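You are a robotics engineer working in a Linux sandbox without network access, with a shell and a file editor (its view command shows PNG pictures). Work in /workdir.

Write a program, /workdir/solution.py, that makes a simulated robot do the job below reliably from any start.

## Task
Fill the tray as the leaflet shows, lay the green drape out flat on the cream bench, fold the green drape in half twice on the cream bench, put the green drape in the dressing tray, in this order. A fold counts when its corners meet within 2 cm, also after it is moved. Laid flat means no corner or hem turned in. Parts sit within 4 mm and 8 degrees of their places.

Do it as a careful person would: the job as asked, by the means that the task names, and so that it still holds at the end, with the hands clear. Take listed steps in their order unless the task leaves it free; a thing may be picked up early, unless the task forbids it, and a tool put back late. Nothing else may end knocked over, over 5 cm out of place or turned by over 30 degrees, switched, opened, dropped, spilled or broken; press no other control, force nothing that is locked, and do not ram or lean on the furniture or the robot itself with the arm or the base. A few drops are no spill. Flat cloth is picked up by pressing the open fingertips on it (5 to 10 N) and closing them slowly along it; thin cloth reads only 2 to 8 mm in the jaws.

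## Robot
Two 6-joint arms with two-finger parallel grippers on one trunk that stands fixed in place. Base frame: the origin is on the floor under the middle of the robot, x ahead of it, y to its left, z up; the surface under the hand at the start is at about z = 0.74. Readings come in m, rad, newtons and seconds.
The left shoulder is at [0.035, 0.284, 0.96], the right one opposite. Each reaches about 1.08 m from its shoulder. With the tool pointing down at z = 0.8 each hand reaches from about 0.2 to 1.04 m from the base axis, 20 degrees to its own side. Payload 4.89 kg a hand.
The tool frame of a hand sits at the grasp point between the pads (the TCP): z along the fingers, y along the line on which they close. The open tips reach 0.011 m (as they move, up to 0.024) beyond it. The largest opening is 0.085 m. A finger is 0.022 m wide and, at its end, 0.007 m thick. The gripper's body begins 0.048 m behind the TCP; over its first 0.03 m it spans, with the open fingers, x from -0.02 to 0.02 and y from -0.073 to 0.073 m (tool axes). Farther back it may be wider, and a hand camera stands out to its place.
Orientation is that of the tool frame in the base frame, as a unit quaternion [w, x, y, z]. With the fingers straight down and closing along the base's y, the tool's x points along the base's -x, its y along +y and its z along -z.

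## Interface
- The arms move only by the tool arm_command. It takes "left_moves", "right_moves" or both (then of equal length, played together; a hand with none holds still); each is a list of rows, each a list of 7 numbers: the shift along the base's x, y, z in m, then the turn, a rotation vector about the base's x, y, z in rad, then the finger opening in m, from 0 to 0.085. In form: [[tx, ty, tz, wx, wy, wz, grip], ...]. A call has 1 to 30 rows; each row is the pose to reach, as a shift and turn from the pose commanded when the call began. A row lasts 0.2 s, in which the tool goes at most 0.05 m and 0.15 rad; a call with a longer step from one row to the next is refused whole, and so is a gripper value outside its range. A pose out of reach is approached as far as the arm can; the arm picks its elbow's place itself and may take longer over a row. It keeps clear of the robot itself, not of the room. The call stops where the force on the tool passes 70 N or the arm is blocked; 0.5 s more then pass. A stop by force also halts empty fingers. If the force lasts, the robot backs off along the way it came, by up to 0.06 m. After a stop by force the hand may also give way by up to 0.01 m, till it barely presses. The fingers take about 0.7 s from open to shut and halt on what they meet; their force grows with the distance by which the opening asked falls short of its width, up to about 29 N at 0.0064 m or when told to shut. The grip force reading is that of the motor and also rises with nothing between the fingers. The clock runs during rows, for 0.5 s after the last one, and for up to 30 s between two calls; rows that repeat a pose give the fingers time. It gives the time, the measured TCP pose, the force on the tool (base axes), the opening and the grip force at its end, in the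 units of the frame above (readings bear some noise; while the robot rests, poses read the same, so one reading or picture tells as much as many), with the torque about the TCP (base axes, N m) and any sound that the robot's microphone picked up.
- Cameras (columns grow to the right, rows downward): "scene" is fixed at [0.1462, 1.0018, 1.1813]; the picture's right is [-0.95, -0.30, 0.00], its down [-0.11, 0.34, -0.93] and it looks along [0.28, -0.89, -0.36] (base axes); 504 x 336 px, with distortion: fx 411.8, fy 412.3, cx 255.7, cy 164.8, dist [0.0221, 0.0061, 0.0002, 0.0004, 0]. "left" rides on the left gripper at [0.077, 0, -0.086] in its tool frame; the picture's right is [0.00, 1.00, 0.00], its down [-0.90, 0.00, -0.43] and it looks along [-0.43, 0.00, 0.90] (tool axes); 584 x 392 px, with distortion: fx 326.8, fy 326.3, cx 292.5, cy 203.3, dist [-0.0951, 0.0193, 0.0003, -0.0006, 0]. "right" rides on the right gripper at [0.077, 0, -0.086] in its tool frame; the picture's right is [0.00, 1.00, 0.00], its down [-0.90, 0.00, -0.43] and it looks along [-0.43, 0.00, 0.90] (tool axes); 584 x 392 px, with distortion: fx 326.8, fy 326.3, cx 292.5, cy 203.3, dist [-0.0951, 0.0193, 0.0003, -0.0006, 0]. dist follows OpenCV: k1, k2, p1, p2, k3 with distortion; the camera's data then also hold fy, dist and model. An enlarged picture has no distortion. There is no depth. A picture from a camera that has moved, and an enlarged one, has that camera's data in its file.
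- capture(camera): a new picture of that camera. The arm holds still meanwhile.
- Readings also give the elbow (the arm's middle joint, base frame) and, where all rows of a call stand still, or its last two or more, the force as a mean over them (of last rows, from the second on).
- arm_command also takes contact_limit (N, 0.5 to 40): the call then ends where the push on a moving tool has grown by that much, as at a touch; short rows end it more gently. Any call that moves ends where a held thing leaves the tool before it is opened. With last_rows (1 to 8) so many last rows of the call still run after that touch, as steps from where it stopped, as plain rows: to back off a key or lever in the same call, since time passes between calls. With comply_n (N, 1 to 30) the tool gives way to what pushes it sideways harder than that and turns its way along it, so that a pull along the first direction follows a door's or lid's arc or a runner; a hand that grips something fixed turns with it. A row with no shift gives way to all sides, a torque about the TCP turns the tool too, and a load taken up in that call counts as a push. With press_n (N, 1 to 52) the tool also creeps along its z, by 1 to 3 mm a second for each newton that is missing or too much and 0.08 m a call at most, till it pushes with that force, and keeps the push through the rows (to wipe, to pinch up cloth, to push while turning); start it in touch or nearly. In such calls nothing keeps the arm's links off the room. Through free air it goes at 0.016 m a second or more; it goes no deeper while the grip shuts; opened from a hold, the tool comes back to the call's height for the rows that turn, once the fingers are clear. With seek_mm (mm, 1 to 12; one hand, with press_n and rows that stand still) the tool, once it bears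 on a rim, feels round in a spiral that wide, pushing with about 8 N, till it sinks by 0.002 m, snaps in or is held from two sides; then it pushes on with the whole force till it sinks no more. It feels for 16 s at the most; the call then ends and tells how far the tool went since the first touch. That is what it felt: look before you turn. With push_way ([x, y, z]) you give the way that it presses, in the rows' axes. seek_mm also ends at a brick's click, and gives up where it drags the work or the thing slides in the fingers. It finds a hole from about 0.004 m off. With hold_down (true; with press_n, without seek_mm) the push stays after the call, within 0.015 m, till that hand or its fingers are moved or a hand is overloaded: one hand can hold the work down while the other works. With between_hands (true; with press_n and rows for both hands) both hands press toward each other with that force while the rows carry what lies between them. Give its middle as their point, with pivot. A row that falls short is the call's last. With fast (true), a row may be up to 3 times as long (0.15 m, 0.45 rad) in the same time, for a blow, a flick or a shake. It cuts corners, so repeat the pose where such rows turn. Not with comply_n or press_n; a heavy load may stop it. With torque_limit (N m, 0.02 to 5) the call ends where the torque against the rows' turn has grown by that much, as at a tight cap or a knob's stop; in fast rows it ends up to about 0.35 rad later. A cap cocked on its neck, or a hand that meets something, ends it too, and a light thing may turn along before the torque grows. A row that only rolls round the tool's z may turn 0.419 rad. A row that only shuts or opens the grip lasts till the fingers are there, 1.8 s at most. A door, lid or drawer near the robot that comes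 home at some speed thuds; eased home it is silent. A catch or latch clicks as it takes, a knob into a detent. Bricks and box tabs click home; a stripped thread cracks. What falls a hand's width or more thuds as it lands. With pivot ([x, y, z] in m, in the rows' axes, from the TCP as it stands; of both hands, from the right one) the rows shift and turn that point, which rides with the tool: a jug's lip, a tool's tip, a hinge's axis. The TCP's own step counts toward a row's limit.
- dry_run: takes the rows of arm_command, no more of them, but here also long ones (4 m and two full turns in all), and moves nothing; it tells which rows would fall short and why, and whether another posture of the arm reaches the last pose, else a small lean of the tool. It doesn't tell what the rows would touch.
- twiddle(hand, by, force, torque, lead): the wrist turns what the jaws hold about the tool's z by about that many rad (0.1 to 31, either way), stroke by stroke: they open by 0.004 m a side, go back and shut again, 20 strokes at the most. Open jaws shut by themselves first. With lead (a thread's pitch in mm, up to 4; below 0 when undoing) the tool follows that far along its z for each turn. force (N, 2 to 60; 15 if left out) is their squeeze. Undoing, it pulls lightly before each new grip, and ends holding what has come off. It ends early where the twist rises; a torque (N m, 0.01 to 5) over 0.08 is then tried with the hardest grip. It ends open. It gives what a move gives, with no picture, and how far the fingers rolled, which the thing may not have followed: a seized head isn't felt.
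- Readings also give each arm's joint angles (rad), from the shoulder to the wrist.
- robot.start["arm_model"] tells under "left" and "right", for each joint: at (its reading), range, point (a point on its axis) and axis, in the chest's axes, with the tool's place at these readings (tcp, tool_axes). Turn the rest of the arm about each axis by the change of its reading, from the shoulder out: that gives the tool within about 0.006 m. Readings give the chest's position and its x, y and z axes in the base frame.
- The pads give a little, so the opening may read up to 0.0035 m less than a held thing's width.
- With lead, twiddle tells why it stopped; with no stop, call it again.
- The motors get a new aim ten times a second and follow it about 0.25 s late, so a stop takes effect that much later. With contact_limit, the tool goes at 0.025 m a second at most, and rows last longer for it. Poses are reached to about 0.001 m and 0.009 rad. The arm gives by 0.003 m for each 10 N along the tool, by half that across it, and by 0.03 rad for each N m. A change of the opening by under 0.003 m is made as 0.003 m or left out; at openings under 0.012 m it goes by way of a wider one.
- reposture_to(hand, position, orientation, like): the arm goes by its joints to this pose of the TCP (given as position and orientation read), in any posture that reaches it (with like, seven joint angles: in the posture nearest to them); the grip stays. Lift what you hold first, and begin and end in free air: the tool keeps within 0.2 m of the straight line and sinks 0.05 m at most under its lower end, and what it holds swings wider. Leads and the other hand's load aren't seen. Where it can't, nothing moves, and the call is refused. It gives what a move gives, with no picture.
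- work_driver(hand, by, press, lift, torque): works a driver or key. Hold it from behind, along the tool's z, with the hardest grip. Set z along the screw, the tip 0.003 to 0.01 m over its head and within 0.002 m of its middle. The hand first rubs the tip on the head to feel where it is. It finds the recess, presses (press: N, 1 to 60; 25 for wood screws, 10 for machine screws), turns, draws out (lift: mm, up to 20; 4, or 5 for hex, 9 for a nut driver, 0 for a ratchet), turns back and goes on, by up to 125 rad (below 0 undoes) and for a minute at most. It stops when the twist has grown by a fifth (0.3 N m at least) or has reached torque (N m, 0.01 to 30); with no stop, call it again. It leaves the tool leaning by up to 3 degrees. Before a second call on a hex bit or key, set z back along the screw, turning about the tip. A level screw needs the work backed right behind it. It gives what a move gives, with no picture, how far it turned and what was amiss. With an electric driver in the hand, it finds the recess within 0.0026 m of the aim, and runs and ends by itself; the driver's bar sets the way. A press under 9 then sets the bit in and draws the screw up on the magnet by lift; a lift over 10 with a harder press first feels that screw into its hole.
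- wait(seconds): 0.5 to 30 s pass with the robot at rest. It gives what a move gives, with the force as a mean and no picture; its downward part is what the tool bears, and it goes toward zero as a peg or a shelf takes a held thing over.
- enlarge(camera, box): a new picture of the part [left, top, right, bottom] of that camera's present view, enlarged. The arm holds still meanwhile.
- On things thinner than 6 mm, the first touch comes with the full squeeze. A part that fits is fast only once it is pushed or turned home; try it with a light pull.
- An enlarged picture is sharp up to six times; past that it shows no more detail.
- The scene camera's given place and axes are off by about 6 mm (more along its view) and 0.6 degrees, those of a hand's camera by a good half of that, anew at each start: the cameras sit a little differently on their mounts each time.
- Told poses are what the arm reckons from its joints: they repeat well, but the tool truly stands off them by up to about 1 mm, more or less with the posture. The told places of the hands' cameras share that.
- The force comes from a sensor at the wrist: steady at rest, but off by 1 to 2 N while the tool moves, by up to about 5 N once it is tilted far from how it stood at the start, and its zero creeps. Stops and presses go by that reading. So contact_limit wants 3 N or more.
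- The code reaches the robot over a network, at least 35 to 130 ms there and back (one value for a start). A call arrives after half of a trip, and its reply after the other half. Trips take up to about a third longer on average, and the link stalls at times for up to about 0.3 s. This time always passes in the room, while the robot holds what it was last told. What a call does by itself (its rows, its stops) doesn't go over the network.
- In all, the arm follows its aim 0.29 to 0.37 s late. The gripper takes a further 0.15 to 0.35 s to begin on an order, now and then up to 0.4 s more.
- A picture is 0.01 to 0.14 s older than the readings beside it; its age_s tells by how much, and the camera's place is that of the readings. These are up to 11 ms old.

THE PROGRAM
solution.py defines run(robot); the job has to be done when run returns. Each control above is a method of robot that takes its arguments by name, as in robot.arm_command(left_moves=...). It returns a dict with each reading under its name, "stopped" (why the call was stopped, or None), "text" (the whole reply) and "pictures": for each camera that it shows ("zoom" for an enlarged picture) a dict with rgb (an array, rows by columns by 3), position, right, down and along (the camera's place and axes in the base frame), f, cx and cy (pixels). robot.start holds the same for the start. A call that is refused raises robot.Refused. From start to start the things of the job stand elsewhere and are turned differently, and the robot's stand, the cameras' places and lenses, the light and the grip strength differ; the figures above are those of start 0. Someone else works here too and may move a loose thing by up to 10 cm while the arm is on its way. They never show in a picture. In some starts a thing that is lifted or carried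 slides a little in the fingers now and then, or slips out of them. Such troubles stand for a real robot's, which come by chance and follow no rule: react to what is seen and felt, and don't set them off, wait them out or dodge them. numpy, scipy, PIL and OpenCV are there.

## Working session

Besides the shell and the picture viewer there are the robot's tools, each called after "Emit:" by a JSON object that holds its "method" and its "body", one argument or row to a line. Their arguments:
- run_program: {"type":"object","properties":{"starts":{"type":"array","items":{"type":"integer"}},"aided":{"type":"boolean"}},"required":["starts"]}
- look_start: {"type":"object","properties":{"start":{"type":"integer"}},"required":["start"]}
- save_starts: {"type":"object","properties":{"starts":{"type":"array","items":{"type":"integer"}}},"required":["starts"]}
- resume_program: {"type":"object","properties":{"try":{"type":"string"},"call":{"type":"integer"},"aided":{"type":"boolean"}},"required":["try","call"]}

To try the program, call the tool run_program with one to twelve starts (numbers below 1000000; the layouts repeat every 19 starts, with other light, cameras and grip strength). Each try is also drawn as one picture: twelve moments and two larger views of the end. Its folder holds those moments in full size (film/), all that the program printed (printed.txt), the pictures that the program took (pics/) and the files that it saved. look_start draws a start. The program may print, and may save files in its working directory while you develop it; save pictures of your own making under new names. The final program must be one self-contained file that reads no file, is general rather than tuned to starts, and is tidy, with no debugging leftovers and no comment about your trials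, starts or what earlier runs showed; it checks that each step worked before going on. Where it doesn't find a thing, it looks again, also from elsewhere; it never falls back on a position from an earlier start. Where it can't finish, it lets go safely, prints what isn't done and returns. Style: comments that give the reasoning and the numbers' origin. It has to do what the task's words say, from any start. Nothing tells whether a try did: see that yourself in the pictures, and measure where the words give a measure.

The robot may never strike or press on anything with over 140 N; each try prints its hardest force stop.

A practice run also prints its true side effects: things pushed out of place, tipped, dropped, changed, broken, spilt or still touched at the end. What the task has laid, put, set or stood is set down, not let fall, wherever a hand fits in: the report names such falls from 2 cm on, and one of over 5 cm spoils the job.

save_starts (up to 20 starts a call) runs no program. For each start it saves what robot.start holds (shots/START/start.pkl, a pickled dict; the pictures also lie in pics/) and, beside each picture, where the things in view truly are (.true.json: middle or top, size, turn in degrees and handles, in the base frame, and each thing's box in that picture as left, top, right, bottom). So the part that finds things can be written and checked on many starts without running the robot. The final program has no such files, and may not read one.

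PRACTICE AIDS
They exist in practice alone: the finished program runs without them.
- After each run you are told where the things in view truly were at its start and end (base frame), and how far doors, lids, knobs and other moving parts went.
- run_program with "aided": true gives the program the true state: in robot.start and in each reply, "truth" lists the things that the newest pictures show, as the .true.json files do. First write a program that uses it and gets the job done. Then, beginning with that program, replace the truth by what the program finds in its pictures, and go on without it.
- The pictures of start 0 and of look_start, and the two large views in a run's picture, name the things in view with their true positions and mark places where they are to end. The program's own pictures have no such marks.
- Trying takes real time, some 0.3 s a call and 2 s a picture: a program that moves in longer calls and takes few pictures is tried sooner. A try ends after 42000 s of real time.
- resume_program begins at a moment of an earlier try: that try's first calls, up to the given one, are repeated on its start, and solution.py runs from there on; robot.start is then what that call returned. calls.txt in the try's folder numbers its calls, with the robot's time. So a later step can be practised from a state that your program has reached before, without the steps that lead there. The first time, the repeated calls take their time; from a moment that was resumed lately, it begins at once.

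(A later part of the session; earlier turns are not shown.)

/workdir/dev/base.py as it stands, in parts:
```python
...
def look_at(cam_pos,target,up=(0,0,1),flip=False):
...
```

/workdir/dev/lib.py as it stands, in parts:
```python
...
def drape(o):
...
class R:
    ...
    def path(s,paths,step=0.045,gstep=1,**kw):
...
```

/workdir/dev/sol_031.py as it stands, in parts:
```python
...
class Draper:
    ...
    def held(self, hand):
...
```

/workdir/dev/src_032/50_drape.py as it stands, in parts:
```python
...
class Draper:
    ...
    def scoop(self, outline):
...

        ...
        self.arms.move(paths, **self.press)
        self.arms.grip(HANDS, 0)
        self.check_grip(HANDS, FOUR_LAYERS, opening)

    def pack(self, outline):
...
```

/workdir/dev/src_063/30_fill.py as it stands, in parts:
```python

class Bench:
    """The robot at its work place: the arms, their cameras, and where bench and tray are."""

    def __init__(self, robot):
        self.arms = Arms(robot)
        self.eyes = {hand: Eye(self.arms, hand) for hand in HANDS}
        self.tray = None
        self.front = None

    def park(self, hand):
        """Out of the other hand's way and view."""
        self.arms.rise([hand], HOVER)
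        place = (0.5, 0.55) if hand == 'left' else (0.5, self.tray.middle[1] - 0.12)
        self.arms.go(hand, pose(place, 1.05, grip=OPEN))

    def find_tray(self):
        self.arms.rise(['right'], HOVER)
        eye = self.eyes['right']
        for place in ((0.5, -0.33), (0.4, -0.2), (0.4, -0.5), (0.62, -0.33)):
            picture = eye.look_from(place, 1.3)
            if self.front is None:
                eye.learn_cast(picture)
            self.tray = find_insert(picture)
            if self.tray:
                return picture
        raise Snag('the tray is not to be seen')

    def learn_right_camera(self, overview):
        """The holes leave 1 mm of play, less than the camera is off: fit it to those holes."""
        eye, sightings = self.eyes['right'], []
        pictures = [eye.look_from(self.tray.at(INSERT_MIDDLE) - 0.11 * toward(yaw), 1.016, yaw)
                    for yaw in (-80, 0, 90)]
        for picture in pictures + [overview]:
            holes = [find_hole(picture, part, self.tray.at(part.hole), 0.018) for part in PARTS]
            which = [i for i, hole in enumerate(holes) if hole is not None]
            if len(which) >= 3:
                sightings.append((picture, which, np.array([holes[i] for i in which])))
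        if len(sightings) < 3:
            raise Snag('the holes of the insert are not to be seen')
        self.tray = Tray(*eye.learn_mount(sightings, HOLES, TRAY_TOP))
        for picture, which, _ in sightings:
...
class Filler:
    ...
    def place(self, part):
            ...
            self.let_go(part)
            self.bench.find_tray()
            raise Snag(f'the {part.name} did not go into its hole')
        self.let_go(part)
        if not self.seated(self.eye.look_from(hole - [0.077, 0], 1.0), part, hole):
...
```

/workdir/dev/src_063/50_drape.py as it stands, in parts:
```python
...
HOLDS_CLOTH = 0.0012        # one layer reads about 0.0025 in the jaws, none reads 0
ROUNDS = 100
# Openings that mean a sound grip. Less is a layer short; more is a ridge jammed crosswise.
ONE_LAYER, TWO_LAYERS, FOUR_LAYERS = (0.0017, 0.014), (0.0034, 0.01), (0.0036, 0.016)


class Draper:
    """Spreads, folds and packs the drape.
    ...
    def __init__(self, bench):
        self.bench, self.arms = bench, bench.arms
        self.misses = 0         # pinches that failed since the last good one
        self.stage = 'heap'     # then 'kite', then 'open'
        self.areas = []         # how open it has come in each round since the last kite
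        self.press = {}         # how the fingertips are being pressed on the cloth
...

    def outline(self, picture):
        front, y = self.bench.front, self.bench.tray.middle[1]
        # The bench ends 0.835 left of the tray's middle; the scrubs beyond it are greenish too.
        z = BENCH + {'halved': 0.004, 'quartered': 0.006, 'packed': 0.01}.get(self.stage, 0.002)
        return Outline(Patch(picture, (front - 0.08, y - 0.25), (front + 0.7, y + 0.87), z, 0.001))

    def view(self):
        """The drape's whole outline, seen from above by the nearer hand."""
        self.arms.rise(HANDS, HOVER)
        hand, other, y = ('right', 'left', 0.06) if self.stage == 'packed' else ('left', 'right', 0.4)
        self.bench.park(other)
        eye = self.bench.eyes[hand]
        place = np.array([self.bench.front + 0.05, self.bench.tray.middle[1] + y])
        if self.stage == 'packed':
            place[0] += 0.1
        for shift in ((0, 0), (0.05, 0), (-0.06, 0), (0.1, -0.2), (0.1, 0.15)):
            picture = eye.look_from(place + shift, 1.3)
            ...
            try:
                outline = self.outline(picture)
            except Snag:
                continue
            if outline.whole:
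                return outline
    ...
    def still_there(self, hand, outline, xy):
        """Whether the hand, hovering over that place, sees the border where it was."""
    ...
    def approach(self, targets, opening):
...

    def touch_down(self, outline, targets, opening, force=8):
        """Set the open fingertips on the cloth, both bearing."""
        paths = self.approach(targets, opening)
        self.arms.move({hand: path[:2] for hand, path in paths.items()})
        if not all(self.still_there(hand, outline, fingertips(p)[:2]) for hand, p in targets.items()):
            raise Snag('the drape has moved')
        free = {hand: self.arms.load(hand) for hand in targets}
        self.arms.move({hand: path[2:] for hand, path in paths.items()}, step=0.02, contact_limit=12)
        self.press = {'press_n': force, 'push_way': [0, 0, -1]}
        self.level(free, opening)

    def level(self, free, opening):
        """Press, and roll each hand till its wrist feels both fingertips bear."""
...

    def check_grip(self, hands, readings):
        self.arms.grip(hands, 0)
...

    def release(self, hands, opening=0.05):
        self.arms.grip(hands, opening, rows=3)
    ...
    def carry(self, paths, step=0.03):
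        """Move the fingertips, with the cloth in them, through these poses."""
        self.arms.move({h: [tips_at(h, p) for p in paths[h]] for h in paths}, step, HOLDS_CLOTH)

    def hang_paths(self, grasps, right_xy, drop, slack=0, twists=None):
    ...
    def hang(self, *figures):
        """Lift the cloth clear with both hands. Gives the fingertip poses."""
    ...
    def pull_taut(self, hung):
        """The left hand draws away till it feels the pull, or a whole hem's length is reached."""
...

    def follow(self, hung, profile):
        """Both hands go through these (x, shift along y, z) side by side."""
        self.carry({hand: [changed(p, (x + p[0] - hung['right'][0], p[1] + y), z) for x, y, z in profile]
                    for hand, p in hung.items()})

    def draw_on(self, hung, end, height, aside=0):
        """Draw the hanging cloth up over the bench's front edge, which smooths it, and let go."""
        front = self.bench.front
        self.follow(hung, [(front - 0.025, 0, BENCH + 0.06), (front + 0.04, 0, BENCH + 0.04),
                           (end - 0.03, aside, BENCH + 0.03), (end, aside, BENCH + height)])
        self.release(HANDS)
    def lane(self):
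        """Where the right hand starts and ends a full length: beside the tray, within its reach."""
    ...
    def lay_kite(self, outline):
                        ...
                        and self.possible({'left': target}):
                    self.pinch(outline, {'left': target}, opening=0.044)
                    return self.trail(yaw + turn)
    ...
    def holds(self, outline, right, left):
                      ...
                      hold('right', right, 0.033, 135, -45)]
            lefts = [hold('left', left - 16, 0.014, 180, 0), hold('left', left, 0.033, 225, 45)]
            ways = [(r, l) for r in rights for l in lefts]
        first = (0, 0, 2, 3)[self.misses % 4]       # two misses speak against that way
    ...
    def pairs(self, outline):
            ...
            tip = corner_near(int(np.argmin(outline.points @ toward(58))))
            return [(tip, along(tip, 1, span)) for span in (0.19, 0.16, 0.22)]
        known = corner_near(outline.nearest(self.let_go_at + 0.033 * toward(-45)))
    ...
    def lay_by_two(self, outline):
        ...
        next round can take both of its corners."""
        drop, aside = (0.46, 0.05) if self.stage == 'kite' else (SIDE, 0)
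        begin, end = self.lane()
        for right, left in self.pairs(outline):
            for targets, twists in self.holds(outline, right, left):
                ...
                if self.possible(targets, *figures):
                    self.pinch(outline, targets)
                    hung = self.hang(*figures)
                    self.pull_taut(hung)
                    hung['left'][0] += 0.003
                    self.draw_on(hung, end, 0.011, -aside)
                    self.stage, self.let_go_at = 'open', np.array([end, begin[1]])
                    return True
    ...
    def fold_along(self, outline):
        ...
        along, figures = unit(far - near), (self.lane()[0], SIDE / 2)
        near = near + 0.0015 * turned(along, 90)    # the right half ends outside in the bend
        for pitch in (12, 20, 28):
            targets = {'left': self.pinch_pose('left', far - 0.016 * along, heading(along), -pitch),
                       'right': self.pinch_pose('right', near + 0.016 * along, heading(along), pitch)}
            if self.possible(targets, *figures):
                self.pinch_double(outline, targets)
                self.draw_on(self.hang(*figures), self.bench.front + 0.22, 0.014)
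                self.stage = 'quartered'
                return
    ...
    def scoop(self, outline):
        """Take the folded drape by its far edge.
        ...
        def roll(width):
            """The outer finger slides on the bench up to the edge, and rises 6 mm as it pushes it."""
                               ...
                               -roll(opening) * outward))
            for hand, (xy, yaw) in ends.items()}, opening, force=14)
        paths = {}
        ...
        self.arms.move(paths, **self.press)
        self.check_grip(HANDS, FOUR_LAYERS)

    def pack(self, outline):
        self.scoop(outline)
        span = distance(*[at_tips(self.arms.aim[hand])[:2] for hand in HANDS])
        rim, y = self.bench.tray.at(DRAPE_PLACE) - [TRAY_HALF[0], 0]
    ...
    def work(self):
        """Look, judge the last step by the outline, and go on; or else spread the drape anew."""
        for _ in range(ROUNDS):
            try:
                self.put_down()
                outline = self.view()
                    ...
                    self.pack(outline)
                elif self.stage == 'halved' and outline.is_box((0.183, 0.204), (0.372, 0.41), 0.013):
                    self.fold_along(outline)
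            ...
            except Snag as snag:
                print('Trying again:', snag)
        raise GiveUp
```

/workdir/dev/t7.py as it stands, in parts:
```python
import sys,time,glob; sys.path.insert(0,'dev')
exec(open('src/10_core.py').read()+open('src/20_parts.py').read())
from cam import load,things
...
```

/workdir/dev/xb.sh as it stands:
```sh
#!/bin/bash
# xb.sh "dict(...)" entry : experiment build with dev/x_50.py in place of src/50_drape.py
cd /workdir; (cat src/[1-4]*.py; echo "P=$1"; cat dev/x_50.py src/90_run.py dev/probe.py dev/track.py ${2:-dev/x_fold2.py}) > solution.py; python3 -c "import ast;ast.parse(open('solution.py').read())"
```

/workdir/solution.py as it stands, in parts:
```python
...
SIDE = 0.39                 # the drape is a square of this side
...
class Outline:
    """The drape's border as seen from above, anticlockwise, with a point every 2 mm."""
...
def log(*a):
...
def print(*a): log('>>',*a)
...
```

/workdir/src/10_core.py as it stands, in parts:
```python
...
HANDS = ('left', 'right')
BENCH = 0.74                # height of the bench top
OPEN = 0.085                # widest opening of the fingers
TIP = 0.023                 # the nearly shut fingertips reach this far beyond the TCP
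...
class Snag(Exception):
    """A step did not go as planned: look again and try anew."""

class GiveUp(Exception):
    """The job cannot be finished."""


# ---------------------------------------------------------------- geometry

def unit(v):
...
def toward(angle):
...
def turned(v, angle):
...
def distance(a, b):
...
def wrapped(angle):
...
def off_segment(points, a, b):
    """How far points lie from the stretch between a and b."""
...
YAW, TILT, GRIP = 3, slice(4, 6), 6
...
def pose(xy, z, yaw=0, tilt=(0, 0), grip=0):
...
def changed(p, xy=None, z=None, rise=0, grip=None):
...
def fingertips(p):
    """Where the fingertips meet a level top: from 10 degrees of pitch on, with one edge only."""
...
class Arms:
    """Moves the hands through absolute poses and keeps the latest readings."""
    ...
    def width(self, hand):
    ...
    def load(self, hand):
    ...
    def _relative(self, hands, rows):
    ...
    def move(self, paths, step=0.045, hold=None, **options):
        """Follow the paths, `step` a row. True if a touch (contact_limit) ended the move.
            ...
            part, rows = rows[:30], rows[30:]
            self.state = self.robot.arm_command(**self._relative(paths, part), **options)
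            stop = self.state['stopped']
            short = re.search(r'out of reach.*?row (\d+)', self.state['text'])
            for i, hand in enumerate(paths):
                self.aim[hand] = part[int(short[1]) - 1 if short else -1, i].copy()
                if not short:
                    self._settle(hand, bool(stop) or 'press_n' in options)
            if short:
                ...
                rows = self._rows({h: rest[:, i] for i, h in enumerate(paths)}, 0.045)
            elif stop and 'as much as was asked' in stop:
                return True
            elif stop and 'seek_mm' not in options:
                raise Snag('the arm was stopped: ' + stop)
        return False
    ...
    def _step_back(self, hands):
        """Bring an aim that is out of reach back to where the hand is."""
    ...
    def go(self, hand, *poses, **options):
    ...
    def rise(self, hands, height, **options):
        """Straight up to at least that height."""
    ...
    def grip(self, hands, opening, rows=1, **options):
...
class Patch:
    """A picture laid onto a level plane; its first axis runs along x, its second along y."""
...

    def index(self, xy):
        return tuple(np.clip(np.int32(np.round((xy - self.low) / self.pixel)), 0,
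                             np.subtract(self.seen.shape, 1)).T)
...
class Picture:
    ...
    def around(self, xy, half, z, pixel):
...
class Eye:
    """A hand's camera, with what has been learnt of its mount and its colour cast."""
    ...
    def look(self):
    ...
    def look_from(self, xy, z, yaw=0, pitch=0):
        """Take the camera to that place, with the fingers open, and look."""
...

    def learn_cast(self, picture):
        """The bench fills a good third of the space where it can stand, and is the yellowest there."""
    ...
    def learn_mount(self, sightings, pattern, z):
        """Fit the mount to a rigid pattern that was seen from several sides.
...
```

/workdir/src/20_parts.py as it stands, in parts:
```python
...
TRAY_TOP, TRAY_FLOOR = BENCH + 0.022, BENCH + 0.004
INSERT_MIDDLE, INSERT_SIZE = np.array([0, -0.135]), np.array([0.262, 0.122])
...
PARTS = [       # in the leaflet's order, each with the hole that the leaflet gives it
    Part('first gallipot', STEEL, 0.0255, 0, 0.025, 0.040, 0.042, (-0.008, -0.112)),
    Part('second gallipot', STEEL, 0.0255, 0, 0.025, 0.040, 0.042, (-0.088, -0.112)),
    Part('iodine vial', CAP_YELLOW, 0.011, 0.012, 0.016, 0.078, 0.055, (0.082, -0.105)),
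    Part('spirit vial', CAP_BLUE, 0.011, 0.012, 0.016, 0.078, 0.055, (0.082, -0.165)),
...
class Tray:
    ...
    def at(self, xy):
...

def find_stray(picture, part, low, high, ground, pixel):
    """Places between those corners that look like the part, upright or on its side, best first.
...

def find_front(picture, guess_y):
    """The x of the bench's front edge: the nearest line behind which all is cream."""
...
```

```bash
cd /workdir; python3 - <<'EOF'
def edit(path, *pairs):
    s=open(path).read()
    for a,b in pairs:
        assert s.count(a)==1,(path,a[:60],s.count(a))
        s=s.replace(a,b)
    open(path,'w').write(s)

edit('src/10_core.py',
('''

class GiveUp(Exception):
    """The job cannot be finished."""
''',''),
('''            self.state = self.robot.arm_command(**self._relative(paths, part), **options)
            stop = self.state['stopped']
''','''            try:
                self.state = self.robot.arm_command(**self._relative(paths, part), **options)
            except self.robot.Refused as refusal:
                self._step_back(paths)
                raise Snag(f'a move was refused: {refusal}')
            stop = self.state['stopped']
'''),
('''            elif stop and 'as much as was asked' in stop:
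                return True
''','''            elif stop and 'contact_limit' in options and re.search('as was asked|its limit', stop):
                return True
'''),
('''    def index(self, xy):
''','''    def complete(self, other):
        """Fill in what was hidden from another picture of the same area."""
        hidden = ~self.seen
        for mine, theirs in ((self.rgb, other.rgb), (self.tint, other.tint), (self.seen, other.seen)):
            mine[hidden] = theirs[hidden]

    def index(self, xy):
'''),
('''    def learn_cast(self''','''    def look_at(self, xy, aside=(0, 0)):
        """A close picture from above, or from that much aside, with the fingers out of the way."""
        height = 0.28
        return self.look_from(xy + aside, BENCH + height, pitch=-15 - np.degrees(aside[0] / height))

    def learn_cast(self'''),
)
edit('src/20_parts.py',
('def find_stray(','def find_alike('),
('''def find_front(''','''def find_changed(picture, before, part, low, high):
    """Where the part may have got to: places that look like it, and did not look so before."""
    now, then = [Patch(p, low, high, BENCH + part.radius, 0.002) for p in (picture, before)]
    both, ratio = now.seen & then.seen, np.log((now.rgb + 4) / (then.rgb + 4))
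    # The median is the change of exposure. What stood still differs by up to 0.06, a part by 0.12 or more.
    change = gaussian_filter(np.abs(ratio - np.median(ratio[both], 0)).mean(-1) * both, 7)
    places = [(match, change[now.index(xy)], xy)
              for match, xy, _ in find_alike(picture, part, low, high, BENCH, 0.002)]
    places.sort(key=lambda place: -place[0] - 3 * min(place[1], 0.2))
    return [xy for _, changed_by, xy in places if changed_by > 0.08]


def find_front('''),
)

open('src/30_fill.py','w').write('''

class Bench:
    """The robot at its work place: the arms, their cameras, and where bench and tray are."""

    def __init__(self, robot):
        self.arms = Arms(robot)
        self.eyes = {hand: Eye(self.arms, hand) for hand in HANDS}
        self.tray = None
        self.front = None           # the x of the bench's front edge
        self.first_survey = None

    def park(self, hand):
        """Out of the other hand's way and view."""
        self.arms.rise([hand], HOVER)
        place = (0.5, 0.55) if hand == 'left' else (0.5, self.tray.middle[1] - 0.12)
        self.arms.go(hand, pose(place, 1.05, grip=OPEN))

    def find_tray(self):
        """Look for the tray; a place known more exactly is kept unless the tray has moved."""
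        self.arms.rise(['right'], HOVER)
        eye = self.eyes['right']
        for place in ((0.5, -0.33), (0.4, -0.2), (0.4, -0.5), (0.62, -0.33)):
            picture = eye.look_from(place, 1.3)
            if self.front is None:
                eye.learn_cast(picture)
            tray = find_insert(picture)
            if tray:
                if self.front is None or distance(tray.at(HOLES), self.tray.at(HOLES)).max() > 0.008:
                    self.tray = tray
                return picture
        raise Snag('the tray is not to be seen')

    def learn_right_camera(self, overview):
        """The holes leave 1 mm of play, less than the camera is off: fit it to those holes."""
        eye, sightings = self.eyes['right'], []
        pictures = [eye.look_from(self.tray.at(INSERT_MIDDLE) - 0.11 * toward(yaw), 1.016, yaw)
                    for yaw in (-80, 0, 90)]
        for picture in pictures + [overview]:
            holes = [find_hole(picture, part, self.tray.at(part.hole), 0.018) for part in PARTS]
            which = [i for i, hole in enumerate(holes) if hole is not None]
            if len(which) >= 3:
                sightings.append((picture, which, np.array([holes[i] for i in which])))
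        if len(sightings) < 3:
            raise Snag('the holes of the insert are not to be seen')
        self.tray = Tray(*eye.learn_mount(sightings, HOLES, TRAY_TOP))
        for picture, which, _ in sightings:
            i = which[0]
            hole = find_hole(picture, PARTS[i], self.tray.at(HOLES[i]), 0.018)
            if hole is None or distance(hole, self.tray.at(HOLES[i])) > 0.003:
                eye.mount = np.zeros(6)
                raise Snag('the views of the tray disagree')

    def survey(self, shift=(0, 0)):
        """A picture of the tray and the strip of bench around it."""
        self.arms.rise(['right'], HOVER)
        place = self.tray.middle + [-0.2, 0.05] + shift
        return self.eyes['right'].look_from(place, 1.28, pitch=-15)

    def get_bearings(self):
        self.park('left')
        self.learn_right_camera(self.find_tray())
        self.first_survey = self.survey()
        self.front = find_front(self.first_survey, self.tray.middle[1])


class Filler:
    """Puts the five parts into the insert with the right hand."""

    VIEWPOINTS = (0, 0), (0.1, 0.15), (0.1, -0.15)

    def __init__(self, bench):
        self.bench, self.arms, self.eye = bench, bench.arms, bench.eyes['right']
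        self.tried, self.placed = [], []
        self.others = []        # (xy, top height) of what stands about, from the latest survey
        self.held = None        # the part in the fingers, and the pose in which it was taken

    # -- looking

    def strip(self):
        """Two corners of the area in which the parts are looked for."""
        front, y = self.bench.front, self.bench.tray.middle[1]
        return (front - 0.04, y - 0.42), (front + 0.42, y + 0.6)

    def within(self, xy):
        """The leaflet, which pictures the same parts, begins 0.43 behind the front edge."""
        return (xy[..., 0] > self.bench.front) & (xy[..., 0] < self.bench.front + 0.39)

    def standing(self, picture, part):
        patch = Patch(picture, *self.strip(), BENCH + part.height, 0.0015)
        return find_discs(patch, part, (self.bench.tray.gap(patch.xy) > 0) & self.within(patch.xy))

    def note_others(self, picture, xy):
        self.others = [(other, BENCH + kind.height) for kind in PARTS[1:]
                       for other in self.standing(picture, kind) if distance(other, xy) > 0.03]
        self.others += [(self.bench.tray.at(p.hole), TRAY_FLOOR + p.height) for p in self.placed]

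    def locate(self, part):
        """Where it stands on the bench: first from afar, then from right over it."""
        for shift in self.VIEWPOINTS:
            picture = self.bench.survey(shift)
            for xy in self.standing(picture, part):
                self.note_others(picture, xy)
                for _ in range(3):
                    self.arms.go('right', self.hover(part, xy))
                    guess, xy = xy, find_top(self.eye.look(), part, xy, 0.025)
                    if xy is None:
                        raise Snag(f'the {part.name} is not where it was')
                    if distance(xy, guess) < 0.006:
                        return xy
        raise Snag(f'the {part.name} is not to be seen')

    def inspect(self, part, xy):
        """From right over that place: the part's middle and the heading to its foot, or None."""
        for _ in range(2):
            found = find_alike(self.eye.look_at(xy), part, xy - 0.08, xy + 0.08,
                               self.bench.tray.ground(xy), 0.001)
            # A cap's colour adds to the match, so more is asked of parts that have one.
            found = [place[1:] for place in found
                     if place[0] > (0.6 if part.top_depth else 0.52) and distance(place[1], xy) < 0.028]
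            if not found:
                return None
            xy, to_foot = found[0]
        if to_foot is not None and not part.top_depth:
            to_foot = max(to_foot, to_foot + 180, key=lambda way: self.end_shade(part, xy, way))
        return xy, to_foot

    def end_shade(self, pot, xy, way):
        """How bright one end of a lying pot looks; the open end is far darker than the foot."""
        picture = self.eye.look_at(xy, 0.1 * toward(way))
        end = picture.around(xy + pot.height / 2 * toward(way), 0.004,
                             self.bench.tray.ground(xy) + pot.radius, 0.001)
        return end.rgb.mean() / picture.rgb.mean()

    def is_seated(self, part):
        """Seen from aside, the part's top stands well off the hole, which is as round."""
        hole = self.bench.tray.at(part.hole)
        self.arms.rise(['right'], HOVER)
        found = find_alike(self.eye.look_at(hole, (-0.13, 0)), part, hole - 0.06, hole + 0.06,
                           TRAY_FLOOR, 0.001)
        return any(match > 0.6 and to_foot is None and distance(xy, hole) < 0.007
                   for match, xy, to_foot in found)

    # -- handling

    def hover(self, part, xy):
        """Over it, at the yaw at which the open fingers keep clear of the rim and of other parts."""
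        def room(yaw):
            fingers = xy + np.outer([-0.05, 0.05], toward(yaw + 90))
            gaps = [distance(fingers, other).min() - 0.025 for other, _ in self.others]
            return min(0.025, np.abs(self.bench.tray.gap(fingers)).min(), *gaps)
        return pose(xy, HOVER, max((0, 30, -30, 60, -60, 90), key=room), grip=2 * part.radius + 0.024)

    def squeeze(self, part):
        self.arms.grip(['right'], 0)
        self.held = part, self.arms.aim['right']
        if abs(self.arms.width('right') - 2 * part.radius) > 0.0035:
            self.let_go()
            raise Snag(f'the fingers missed the {part.name}')

    def pick(self, part, hover, z):
        """Down to that height, or to just short of what the fingertips meet, and grip."""
        self.arms.go('right', hover)
        if self.arms.go('right', changed(hover, z=z), step=0.02, contact_limit=8):
            self.arms.go('right', changed(self.arms.aim['right'], rise=0.003))
            if self.arms.aim['right'][2] > z + 0.025:
                self.arms.rise(['right'], HOVER)
                raise Snag(f'something is in the way at the {part.name}')
        self.squeeze(part)

    def carry(self, xy, yaw=0):
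        """To that place, 2 cm over whatever is on the way and no higher, in case it slips."""
        part, start = self.held[0], self.arms.aim['right']
        tops = [top for other, top in self.others if off_segment(other, start[:2], xy) < 0.07]
        z = max(tops + [TRAY_TOP]) + 0.02 + part.grasp
        self.arms.go('right', changed(start, z=max(z, start[2])), pose(xy, z, yaw), hold=part.radius)

    def lower(self, z):
        """Down till the part touches, which it should at that height; gives by how much it is higher."""
        self.arms.go('right', changed(self.arms.aim['right'], z=z - 0.004), step=0.005, contact_limit=5,
                     hold=self.held[0].radius)
        return self.arms.aim['right'][2] - z

    def let_go(self):
        part, self.held = self.held[0], None
        self.arms.grip(['right'], 2 * part.radius + 0.016)
        self.arms.rise(['right'], HOVER)

    def put_back(self):
        """After a mishap: set down what is still held where it was taken."""
        if self.held and self.arms.width('right') > self.held[0].radius:
            taken = self.held[1]
            self.carry(taken[:2], taken[YAW])
            self.arms.go('right', changed(taken, z=self.arms.aim['right'][2]))
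            self.lower(taken[2])
            self.let_go()
        self.held = None

    def stand_up(self, part, xy, to_foot):
        """Lay the part on the tray's free floor, grip it aslant there, and turn it upright.

        The hand pitches between 35 and -55 degrees: farther, its camera or its body would touch."""
        stem = max(part.height / 2, 0.031)      # from the foot, which must land before the fingers
        over_ground, spot = TIP + 0.004, self.bench.tray.at((-0.06, 0.09))
        yaw = (to_foot + 90) % 180 - 90
        pitches = (35, -55) if abs(wrapped(to_foot - yaw)) < 90 else (-55, 35)
        lying, upright = [pose(spot, TRAY_FLOOR + over_ground, -90, pitch * toward(-90)) for pitch in pitches]
        hover = pose(xy + (part.height / 2 - stem) * toward(to_foot), HOVER, yaw, grip=2 * part.radius + 0.018)
        self.pick(part, hover, self.bench.tray.ground(xy) + over_ground)
        self.carry(spot, -90)
        self.lower(lying[2])
        self.arms.grip(['right'], 2 * part.radius + 0.008)
        self.arms.go('right', changed(lying, grip=2 * part.radius + 0.008))
        self.squeeze(part)
        self.arms.go('right', changed(lying, rise=0.04), changed(upright, rise=0.04), hold=part.radius)
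        self.lower(TRAY_FLOOR + stem - 0.008)
        self.let_go()
        return spot

    def retrieve(self, part):
        """Where a part stands that has slipped or been moved, once it is upright; else None."""
        for shift in self.VIEWPOINTS:
            picture = self.bench.survey(shift)
            places = [xy for xy in find_changed(picture, self.bench.first_survey, part, *self.strip())
                      if self.within(xy) and all(distance(xy, self.bench.tray.at(p.hole)) > 0.025
                                                 for p in self.placed)]
            for guess in places[:3]:
                found = self.inspect(part, guess)
                if found:
                    self.note_others(picture, found[0])
                    if found[1] is not None:
                        found = self.inspect(part, self.stand_up(part, *found))
                    if not found or found[1] is not None:
                        raise Snag(f'the {part.name} does not stand')
                    return found[0]
            if self.standing(picture, part):
                break
        return None

    def insert(self, part):
        hole = self.bench.tray.at(part.hole)
        # From a little beyond the hole the camera sees it past the part's foot.
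        self.carry(hole + [0.03 if part.top_depth else 0.045, 0])
        hole = find_hole(self.eye.look(), part, hole, 0.01)
        if hole is None:
            raise Snag(f'the hole for the {part.name} is not where it was')
        above = self.arms.aim['right']
        self.arms.go('right', changed(above, hole), pose(hole, TRAY_TOP + part.grasp + 0.015),
                     step=0.03, hold=part.radius)
        if self.lower(TRAY_FLOOR + part.grasp) > 0.008:
            self.arms.go('right', *[self.arms.aim['right']] * 3, press_n=10, seek_mm=4, hold=part.radius)
            if self.arms.aim['right'][2] - part.grasp > TRAY_TOP - 0.004:
                raise Snag(f'the {part.name} did not go into its hole')
        self.let_go()

    def place(self, part):
        xy, again = None, part in self.tried
        self.tried.append(part)
        if again:
            self.put_back()
            self.bench.find_tray()
        if not (again and self.is_seated(part)):
            xy = self.retrieve(part) if again else None
            xy = self.locate(part) if xy is None else xy
            in_a_hole = distance(self.bench.tray.at(HOLES), xy).min() < 0.012
            ground = TRAY_FLOOR if in_a_hole else self.bench.tray.ground(xy)
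            self.pick(part, self.hover(part, xy), ground + part.grasp)
            self.insert(part)
            if not self.is_seated(part):
                raise Snag(f'the {part.name} does not sit in its hole')
        self.placed.append(part)

    def check(self):
        """Keep only those as placed that are still seen in their holes."""
        self.bench.park('left')
        self.placed = [part for part in self.placed if self.is_seated(part)]
'''.replace("        xy, again = None, part in self.tried\n","        again = part in self.tried\n"))

edit('src/50_drape.py',
('''ROUNDS = 100
# Openings that mean a sound grip. Less is a layer short; more is a ridge jammed crosswise.
ONE_LAYER, TWO_LAYERS, FOUR_LAYERS = (0.0017, 0.014), (0.0034, 0.01), (0.0036, 0.016)
''','''ROUNDS = 60                 # of looking and handling; the whole usually takes about ten
# Openings that mean a sound grip. Less is a layer short; over 0.014 is a ridge jammed crosswise.
ANY_LAYERS, ONE_LAYER = (0.0017, 0.014), (0.0017, 0.0033)
TWO_LAYERS, FOUR_LAYERS = (0.0033, 0.014), (0.0036, 0.016)
'''),
("        self.misses = 0         # pinches that failed since the last good one\n        self.stage = 'heap'     # then 'kite', then 'open'\n",
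 "        self.misses = 0         # tries that failed since the last good grip\n        self.stage = 'heap'     # then 'kite', 'open', 'halved', 'quartered' and 'packed'\n"),
("    def outline(self, picture):\n","    def patch(self, picture):\n"),
("        return Outline(Patch(picture, (front - 0.08, y - 0.25), (front + 0.7, y + 0.87), z, 0.001))","        return Patch(picture, (front - 0.08, y - 0.25), (front + 0.7, y + 0.87), z, 0.001)"),
('''        hand, other, y = ('right', 'left', 0.06) if self.stage == 'packed' else ('left', 'right', 0.4)
        self.bench.park(other)
        eye = self.bench.eyes[hand]
        place = np.array([self.bench.front + 0.05, self.bench.tray.middle[1] + y])
        if self.stage == 'packed':
            place[0] += 0.1
''','''        in_tray = self.stage == 'packed'
        self.bench.park('left' if in_tray else 'right')
        eye, earlier = self.bench.eyes['right' if in_tray else 'left'], None
        place = np.array([self.bench.front, self.bench.tray.middle[1]])
        place += (0.15, 0.06) if in_tray else (0.05, 0.4)
'''),
('''            try:
                outline = self.outline(picture)
            except Snag:
''','''            patch = self.patch(picture)
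            if earlier:
                patch.complete(earlier)
            earlier = patch
            try:
                outline = Outline(patch)
            except Snag:
'''),
("            outline = self.outline(picture)\n            if outline.whole:\n                sightings","            outline = Outline(self.patch(picture))\n            if outline.whole:\n                sightings"),
('''    def touch_down(self, outline, targets, opening, force=8):
        """Set the open fingertips on the cloth, both bearing."""
        paths = self.approach(targets, opening)
        self.arms.move({hand: path[:2] for hand, path in paths.items()})
        if not all(self.still_there(hand, outline, fingertips(p)[:2]) for hand, p in targets.items()):
            raise Snag('the drape has moved')
        free = {hand: self.arms.load(hand) for hand in targets}
        self.arms.move({hand: path[2:] for hand, path in paths.items()}, step=0.02, contact_limit=12)
        self.press = {'press_n': force, 'push_way': [0, 0, -1]}
        self.level(free, opening)
''','''    def touch_down(self, outline, targets, opening, force, hands):
        """Bring the hands over their places, and set the open fingertips of these on the cloth."""
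        paths = self.approach(targets, opening)
        self.arms.move({hand: path[:2] for hand, path in paths.items()})
        if not all(self.still_there(hand, outline, fingertips(p)[:2]) for hand, p in targets.items()):
            raise Snag('the drape has moved')
        free = {hand: self.arms.load(hand) for hand in hands}
        self.arms.move({hand: paths[hand][2:] for hand in hands}, step=0.02, contact_limit=12)
        self.press = {'press_n': force, 'push_way': [0, 0, -1]}
        self.level(free, opening)
'''),
)
s=open('src/50_drape.py').read()
a,b=s.index("    def check_grip("),s.index("    def release(")
s=s[:a]+'''    def check_grip(self, readings, low=None):
        """Unless each hand's opening is in its range, let go, after going down to the poses `low`."""
        if not all(least <= self.arms.width(hand) < most for hand, (least, most) in readings.items()):
            low = low or {hand: self.arms.aim[hand] for hand in readings}
            self.arms.move({hand: [changed(p, rise=0.004)] for hand, p in low.items()}, step=0.02)
            self.release(low)
            raise Snag('the fingers did not take the cloth as they should')

    def pinch(self, outline, targets, readings, light=False):
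        """Press the open fingertips on the cloth and close them slowly along it.

        `readings` names the hands that pinch. A light, short pinch mostly takes the top layer only."""
        opening, force = (0.042, 6) if light else (0.046, 8.5)
        # How a ridge buckles depends on the opening, so it is varied after a miss.
        self.touch_down(outline, targets, opening + (0, 0.004, -0.003)[self.misses % 3], force, readings)
        self.arms.grip(readings, 0, rows=12, **self.press)
        self.arms.grip(readings, 0)
        self.check_grip(readings)

    def pinch_double(self, outline, targets):
        """Take both layers of the halved drape along its short middle line.

        At the open hems a pinch would leave the under layer behind. So the left hand pinches
        across the crease, which ties the layers together, and lifts them into a tent; the right
        hand closes on the tent's ridge without pressing."""
        aim, near = self.arms.aim, targets['right']
        self.pinch(outline, targets, {'left': ANY_LAYERS})
        # The ridge swings up about its near end, so its far end comes 9 mm nearer.
        nearer = aim['left'][:2] + 0.009 * unit(near[:2] - aim['left'][:2])
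        self.arms.go('left', changed(aim['left'], nearer, rise=0.055), step=0.006)
        self.check_grip({'left': TWO_LAYERS}, {'left': targets['left']})
        self.arms.go('right', changed(near, rise=0.03, grip=0.05), changed(near, rise=0.005, grip=0.036),
                     step=0.01)
        # The slight rise keeps these rows at their 0.2 s; rows that only shut last much longer.
        self.arms.go('right', changed(near, rise=0.0058), step=0.00005)
        self.arms.grip(['right'], 0)
        # Lifted slowly, the fingers have time to follow the ridge as its foot narrows.
        self.arms.go('right', changed(near, rise=0.014), step=0.002)
        self.arms.move({hand: [changed(p, rise=0.045)] for hand, p in targets.items()}, step=0.008)
        self.check_grip(dict.fromkeys(HANDS, TWO_LAYERS), targets)

'''+s[b:]
open('src/50_drape.py','w').write(s)
edit('src/50_drape.py',
('''        """Move the fingertips, with the cloth in them, through these poses."""
''','''        """Move the fingertips, with the cloth in them, through these poses."""
        self.misses, self.stage = 0, 'heap'     # which it will be, should it slip on the way
'''),
('''    def follow(self, hung, profile):
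        """Both hands go through these (x, shift along y, z) side by side."""
        self.carry({hand: [changed(p, (x + p[0] - hung['right'][0], p[1] + y), z) for x, y, z in profile]
                    for hand, p in hung.items()})

    def draw_on(self, hung, end, height, aside=0):
''','''    def follow(self, hung, profile, lead=0):
        """Both hands go through these (x, shift along y, z) side by side.

        The left one leads by that much: ahead, and also upward while the cloth still hangs."""
        self.carry({hand: [changed(hung[hand], (x + ahead, hung[hand][1] + y),
                                   z + ahead * np.interp(z - BENCH, (0.03, 0.06), (0, 1)))
                           for x, y, z in profile] for hand, ahead in (('left', lead), ('right', 0))})

    def draw_on(self, hung, end, height, aside=0, lead=0):
'''),
("(end - 0.03, aside, BENCH + 0.03), (end, aside, BENCH + height)])","(end - 0.03, aside, BENCH + 0.03), (end, aside, BENCH + height)], lead)"),
("self.pinch(outline, {'left': target}, opening=0.044)","self.pinch(outline, {'left': target}, {'left': ANY_LAYERS}, light=True)"),
('''            lefts = [hold('left', left - 16, 0.014, 180, 0), hold('left', left, 0.033, 225, 45)]
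''','''            # At the end of its reach the left hand has to stand a little askew to the hem.
            square = [hold('left', left - 16, 0.014, 180, skew) for skew in (0, 10, 20)]
            lefts = [min(square, key=lambda way: way[0] is None), hold('left', left, 0.033, 225, 45)]
'''),
("for span in (0.19, 0.16, 0.22)]","for span in np.roll((0.19, 0.16, 0.23), -self.misses)]"),
('''        drop, aside = (0.46, 0.05) if self.stage == 'kite' else (SIDE, 0)
        begin, end = self.lane()
''','''        kite, (begin, end) = self.stage == 'kite', self.lane()
        drop, aside = (0.46, 0.05) if kite else (SIDE, 0)
        # On a kite, a second layer in the left hand may be the very hem that is to hang free.
        readings = {'left': ONE_LAYER if kite and self.misses < 2 else ANY_LAYERS, 'right': ANY_LAYERS}
'''),
('''                    self.pinch(outline, targets)
                    hung = self.hang(*figures)
                    self.pull_taut(hung)
                    hung['left'][0] += 0.003
                    self.draw_on(hung, end, 0.011, -aside)
''','''                    self.pinch(outline, targets, readings, light=kite)
                    hung = self.hang(*figures)
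                    self.pull_taut(hung)
                    self.draw_on(hung, end, 0.011, -aside, lead=0.003)
'''),
("        self.pinch(outline, targets)\n        self.draw_on(self.hang(*figures), self.bench.front + 0.215","        self.pinch(outline, targets, dict.fromkeys(HANDS, ANY_LAYERS))\n        self.draw_on(self.hang(*figures), self.bench.front + 0.215"),
('''        near = near + 0.0015 * turned(along, 90)    # the right half ends outside in the bend
''',''),
("far - 0.016 * along","far - 0.007 * along"),("near + 0.016 * along","near + 0.024 * along"),
("                self.draw_on(self.hang(*figures), self.bench.front + 0.22, 0.014)\n","                # The right hand has the deeper bite of the ridge, so the left one leads.\n                self.draw_on(self.hang(*figures), self.bench.front + 0.21, 0.014, lead=0.012)\n"),
("for hand, (xy, yaw) in ends.items()}, opening, force=14)","for hand, (xy, yaw) in ends.items()}, opening, 14, HANDS)"),
("        self.check_grip(HANDS, FOUR_LAYERS)\n","        self.arms.grip(HANDS, 0)\n        self.check_grip(dict.fromkeys(HANDS, FOUR_LAYERS))\n"),
("        self.scoop(outline)\n","        self.bench.find_tray()\n        self.scoop(outline)\n"),
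('''        """Look, judge the last step by the outline, and go on; or else spread the drape anew."""
''','''        """Look, judge the last step by the outline, and go on; or else spread the drape anew.

        True once it lies neatly in the tray."""
'''),
("0.016):\n                    return\n","0.016):\n                    return True\n"),
("(0.372, 0.41), 0.013)","(0.372, 0.41), 0.0097)"),
('''                print('Trying again:', snag)
        raise GiveUp
''','''                print('Trying again:', snag)
                self.misses += 1
        return False
'''),
)
open('src/90_run.py','w').write('''

# ---------------------------------------------------------------- the job

def persist(tries, step, *args):
    """Whether the step worked within so many tries."""
    for _ in range(tries):
        try:
            step(*args)
            return True
        except Snag as snag:
            print('Trying again:', snag)
    return False


def run(robot):
    bench = Bench(robot)
    if not persist(4, bench.get_bearings):
        print('Nothing is done: the tray was not found.')
        return
    filler, draper = Filler(bench), Draper(bench)
    for part in PARTS:
        if not persist(8, filler.place, part):
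            persist(2, filler.put_back)
    persist(3, draper.learn_left_camera)
    packed = draper.work()
    persist(2, draper.put_down)
    persist(2, filler.check)
    for hand in HANDS:
        persist(2, bench.park, hand)
    undone = [f'the {part.name} is not in its place' for part in PARTS if part not in filler.placed]
    undone += [] if packed else ['the drape does not lie folded in the tray']
    print('Not done: ' + '; '.join(undone) if undone else 'The tray is filled and holds the folded drape.')
''')
EOF
grep -n "stage" src/50_drape.py | cut -c1-170; dev/build.sh; wc -l solution.py; awk 'length>112{print FILENAME": "FNR": "length}' src/*.py
```

```text
21:        self.stage = 'heap'     # then 'kite', 'open', 'halved', 'quartered' and 'packed'
31:        z = BENCH + {'halved': 0.004, 'quartered': 0.006, 'packed': 0.01}.get(self.stage, 0.002)
37:        in_tray = self.stage == 'packed'
199:        self.misses, self.stage = 0, 'heap'     # which it will be, should it slip on the way
286:        self.stage, self.areas = 'kite', []
308:        if self.stage == 'kite':
338:        if self.stage == 'kite':
353:        kite, (begin, end) = self.stage == 'kite', self.lane()
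365:                    self.stage, self.let_go_at = 'open', np.array([end, begin[1]])
376:        if self.stage not in ('kite', 'open') or stuck or self.misses > 3 or not self.lay_by_two(outline):
377:            self.stage = 'heap'
409:        self.stage = 'halved'
422:                self.stage = 'quartered'
468:        self.stage = 'packed'
480:                if self.misses > 2 and self.stage in ('halved', 'quartered'):
481:                    self.stage = 'heap'
482:                if self.stage == 'packed' and outline.is_box((0.18, 0.215), (0.18, 0.225), 0.016):
484:                elif self.stage == 'quartered' and outline.is_box((0.183, 0.208), (0.183, 0.211), 0.011):
486:                elif self.stage == 'halved' and outline.is_box((0.183, 0.204), (0.372, 0.41), 0.0097):
1523 solution.py
```

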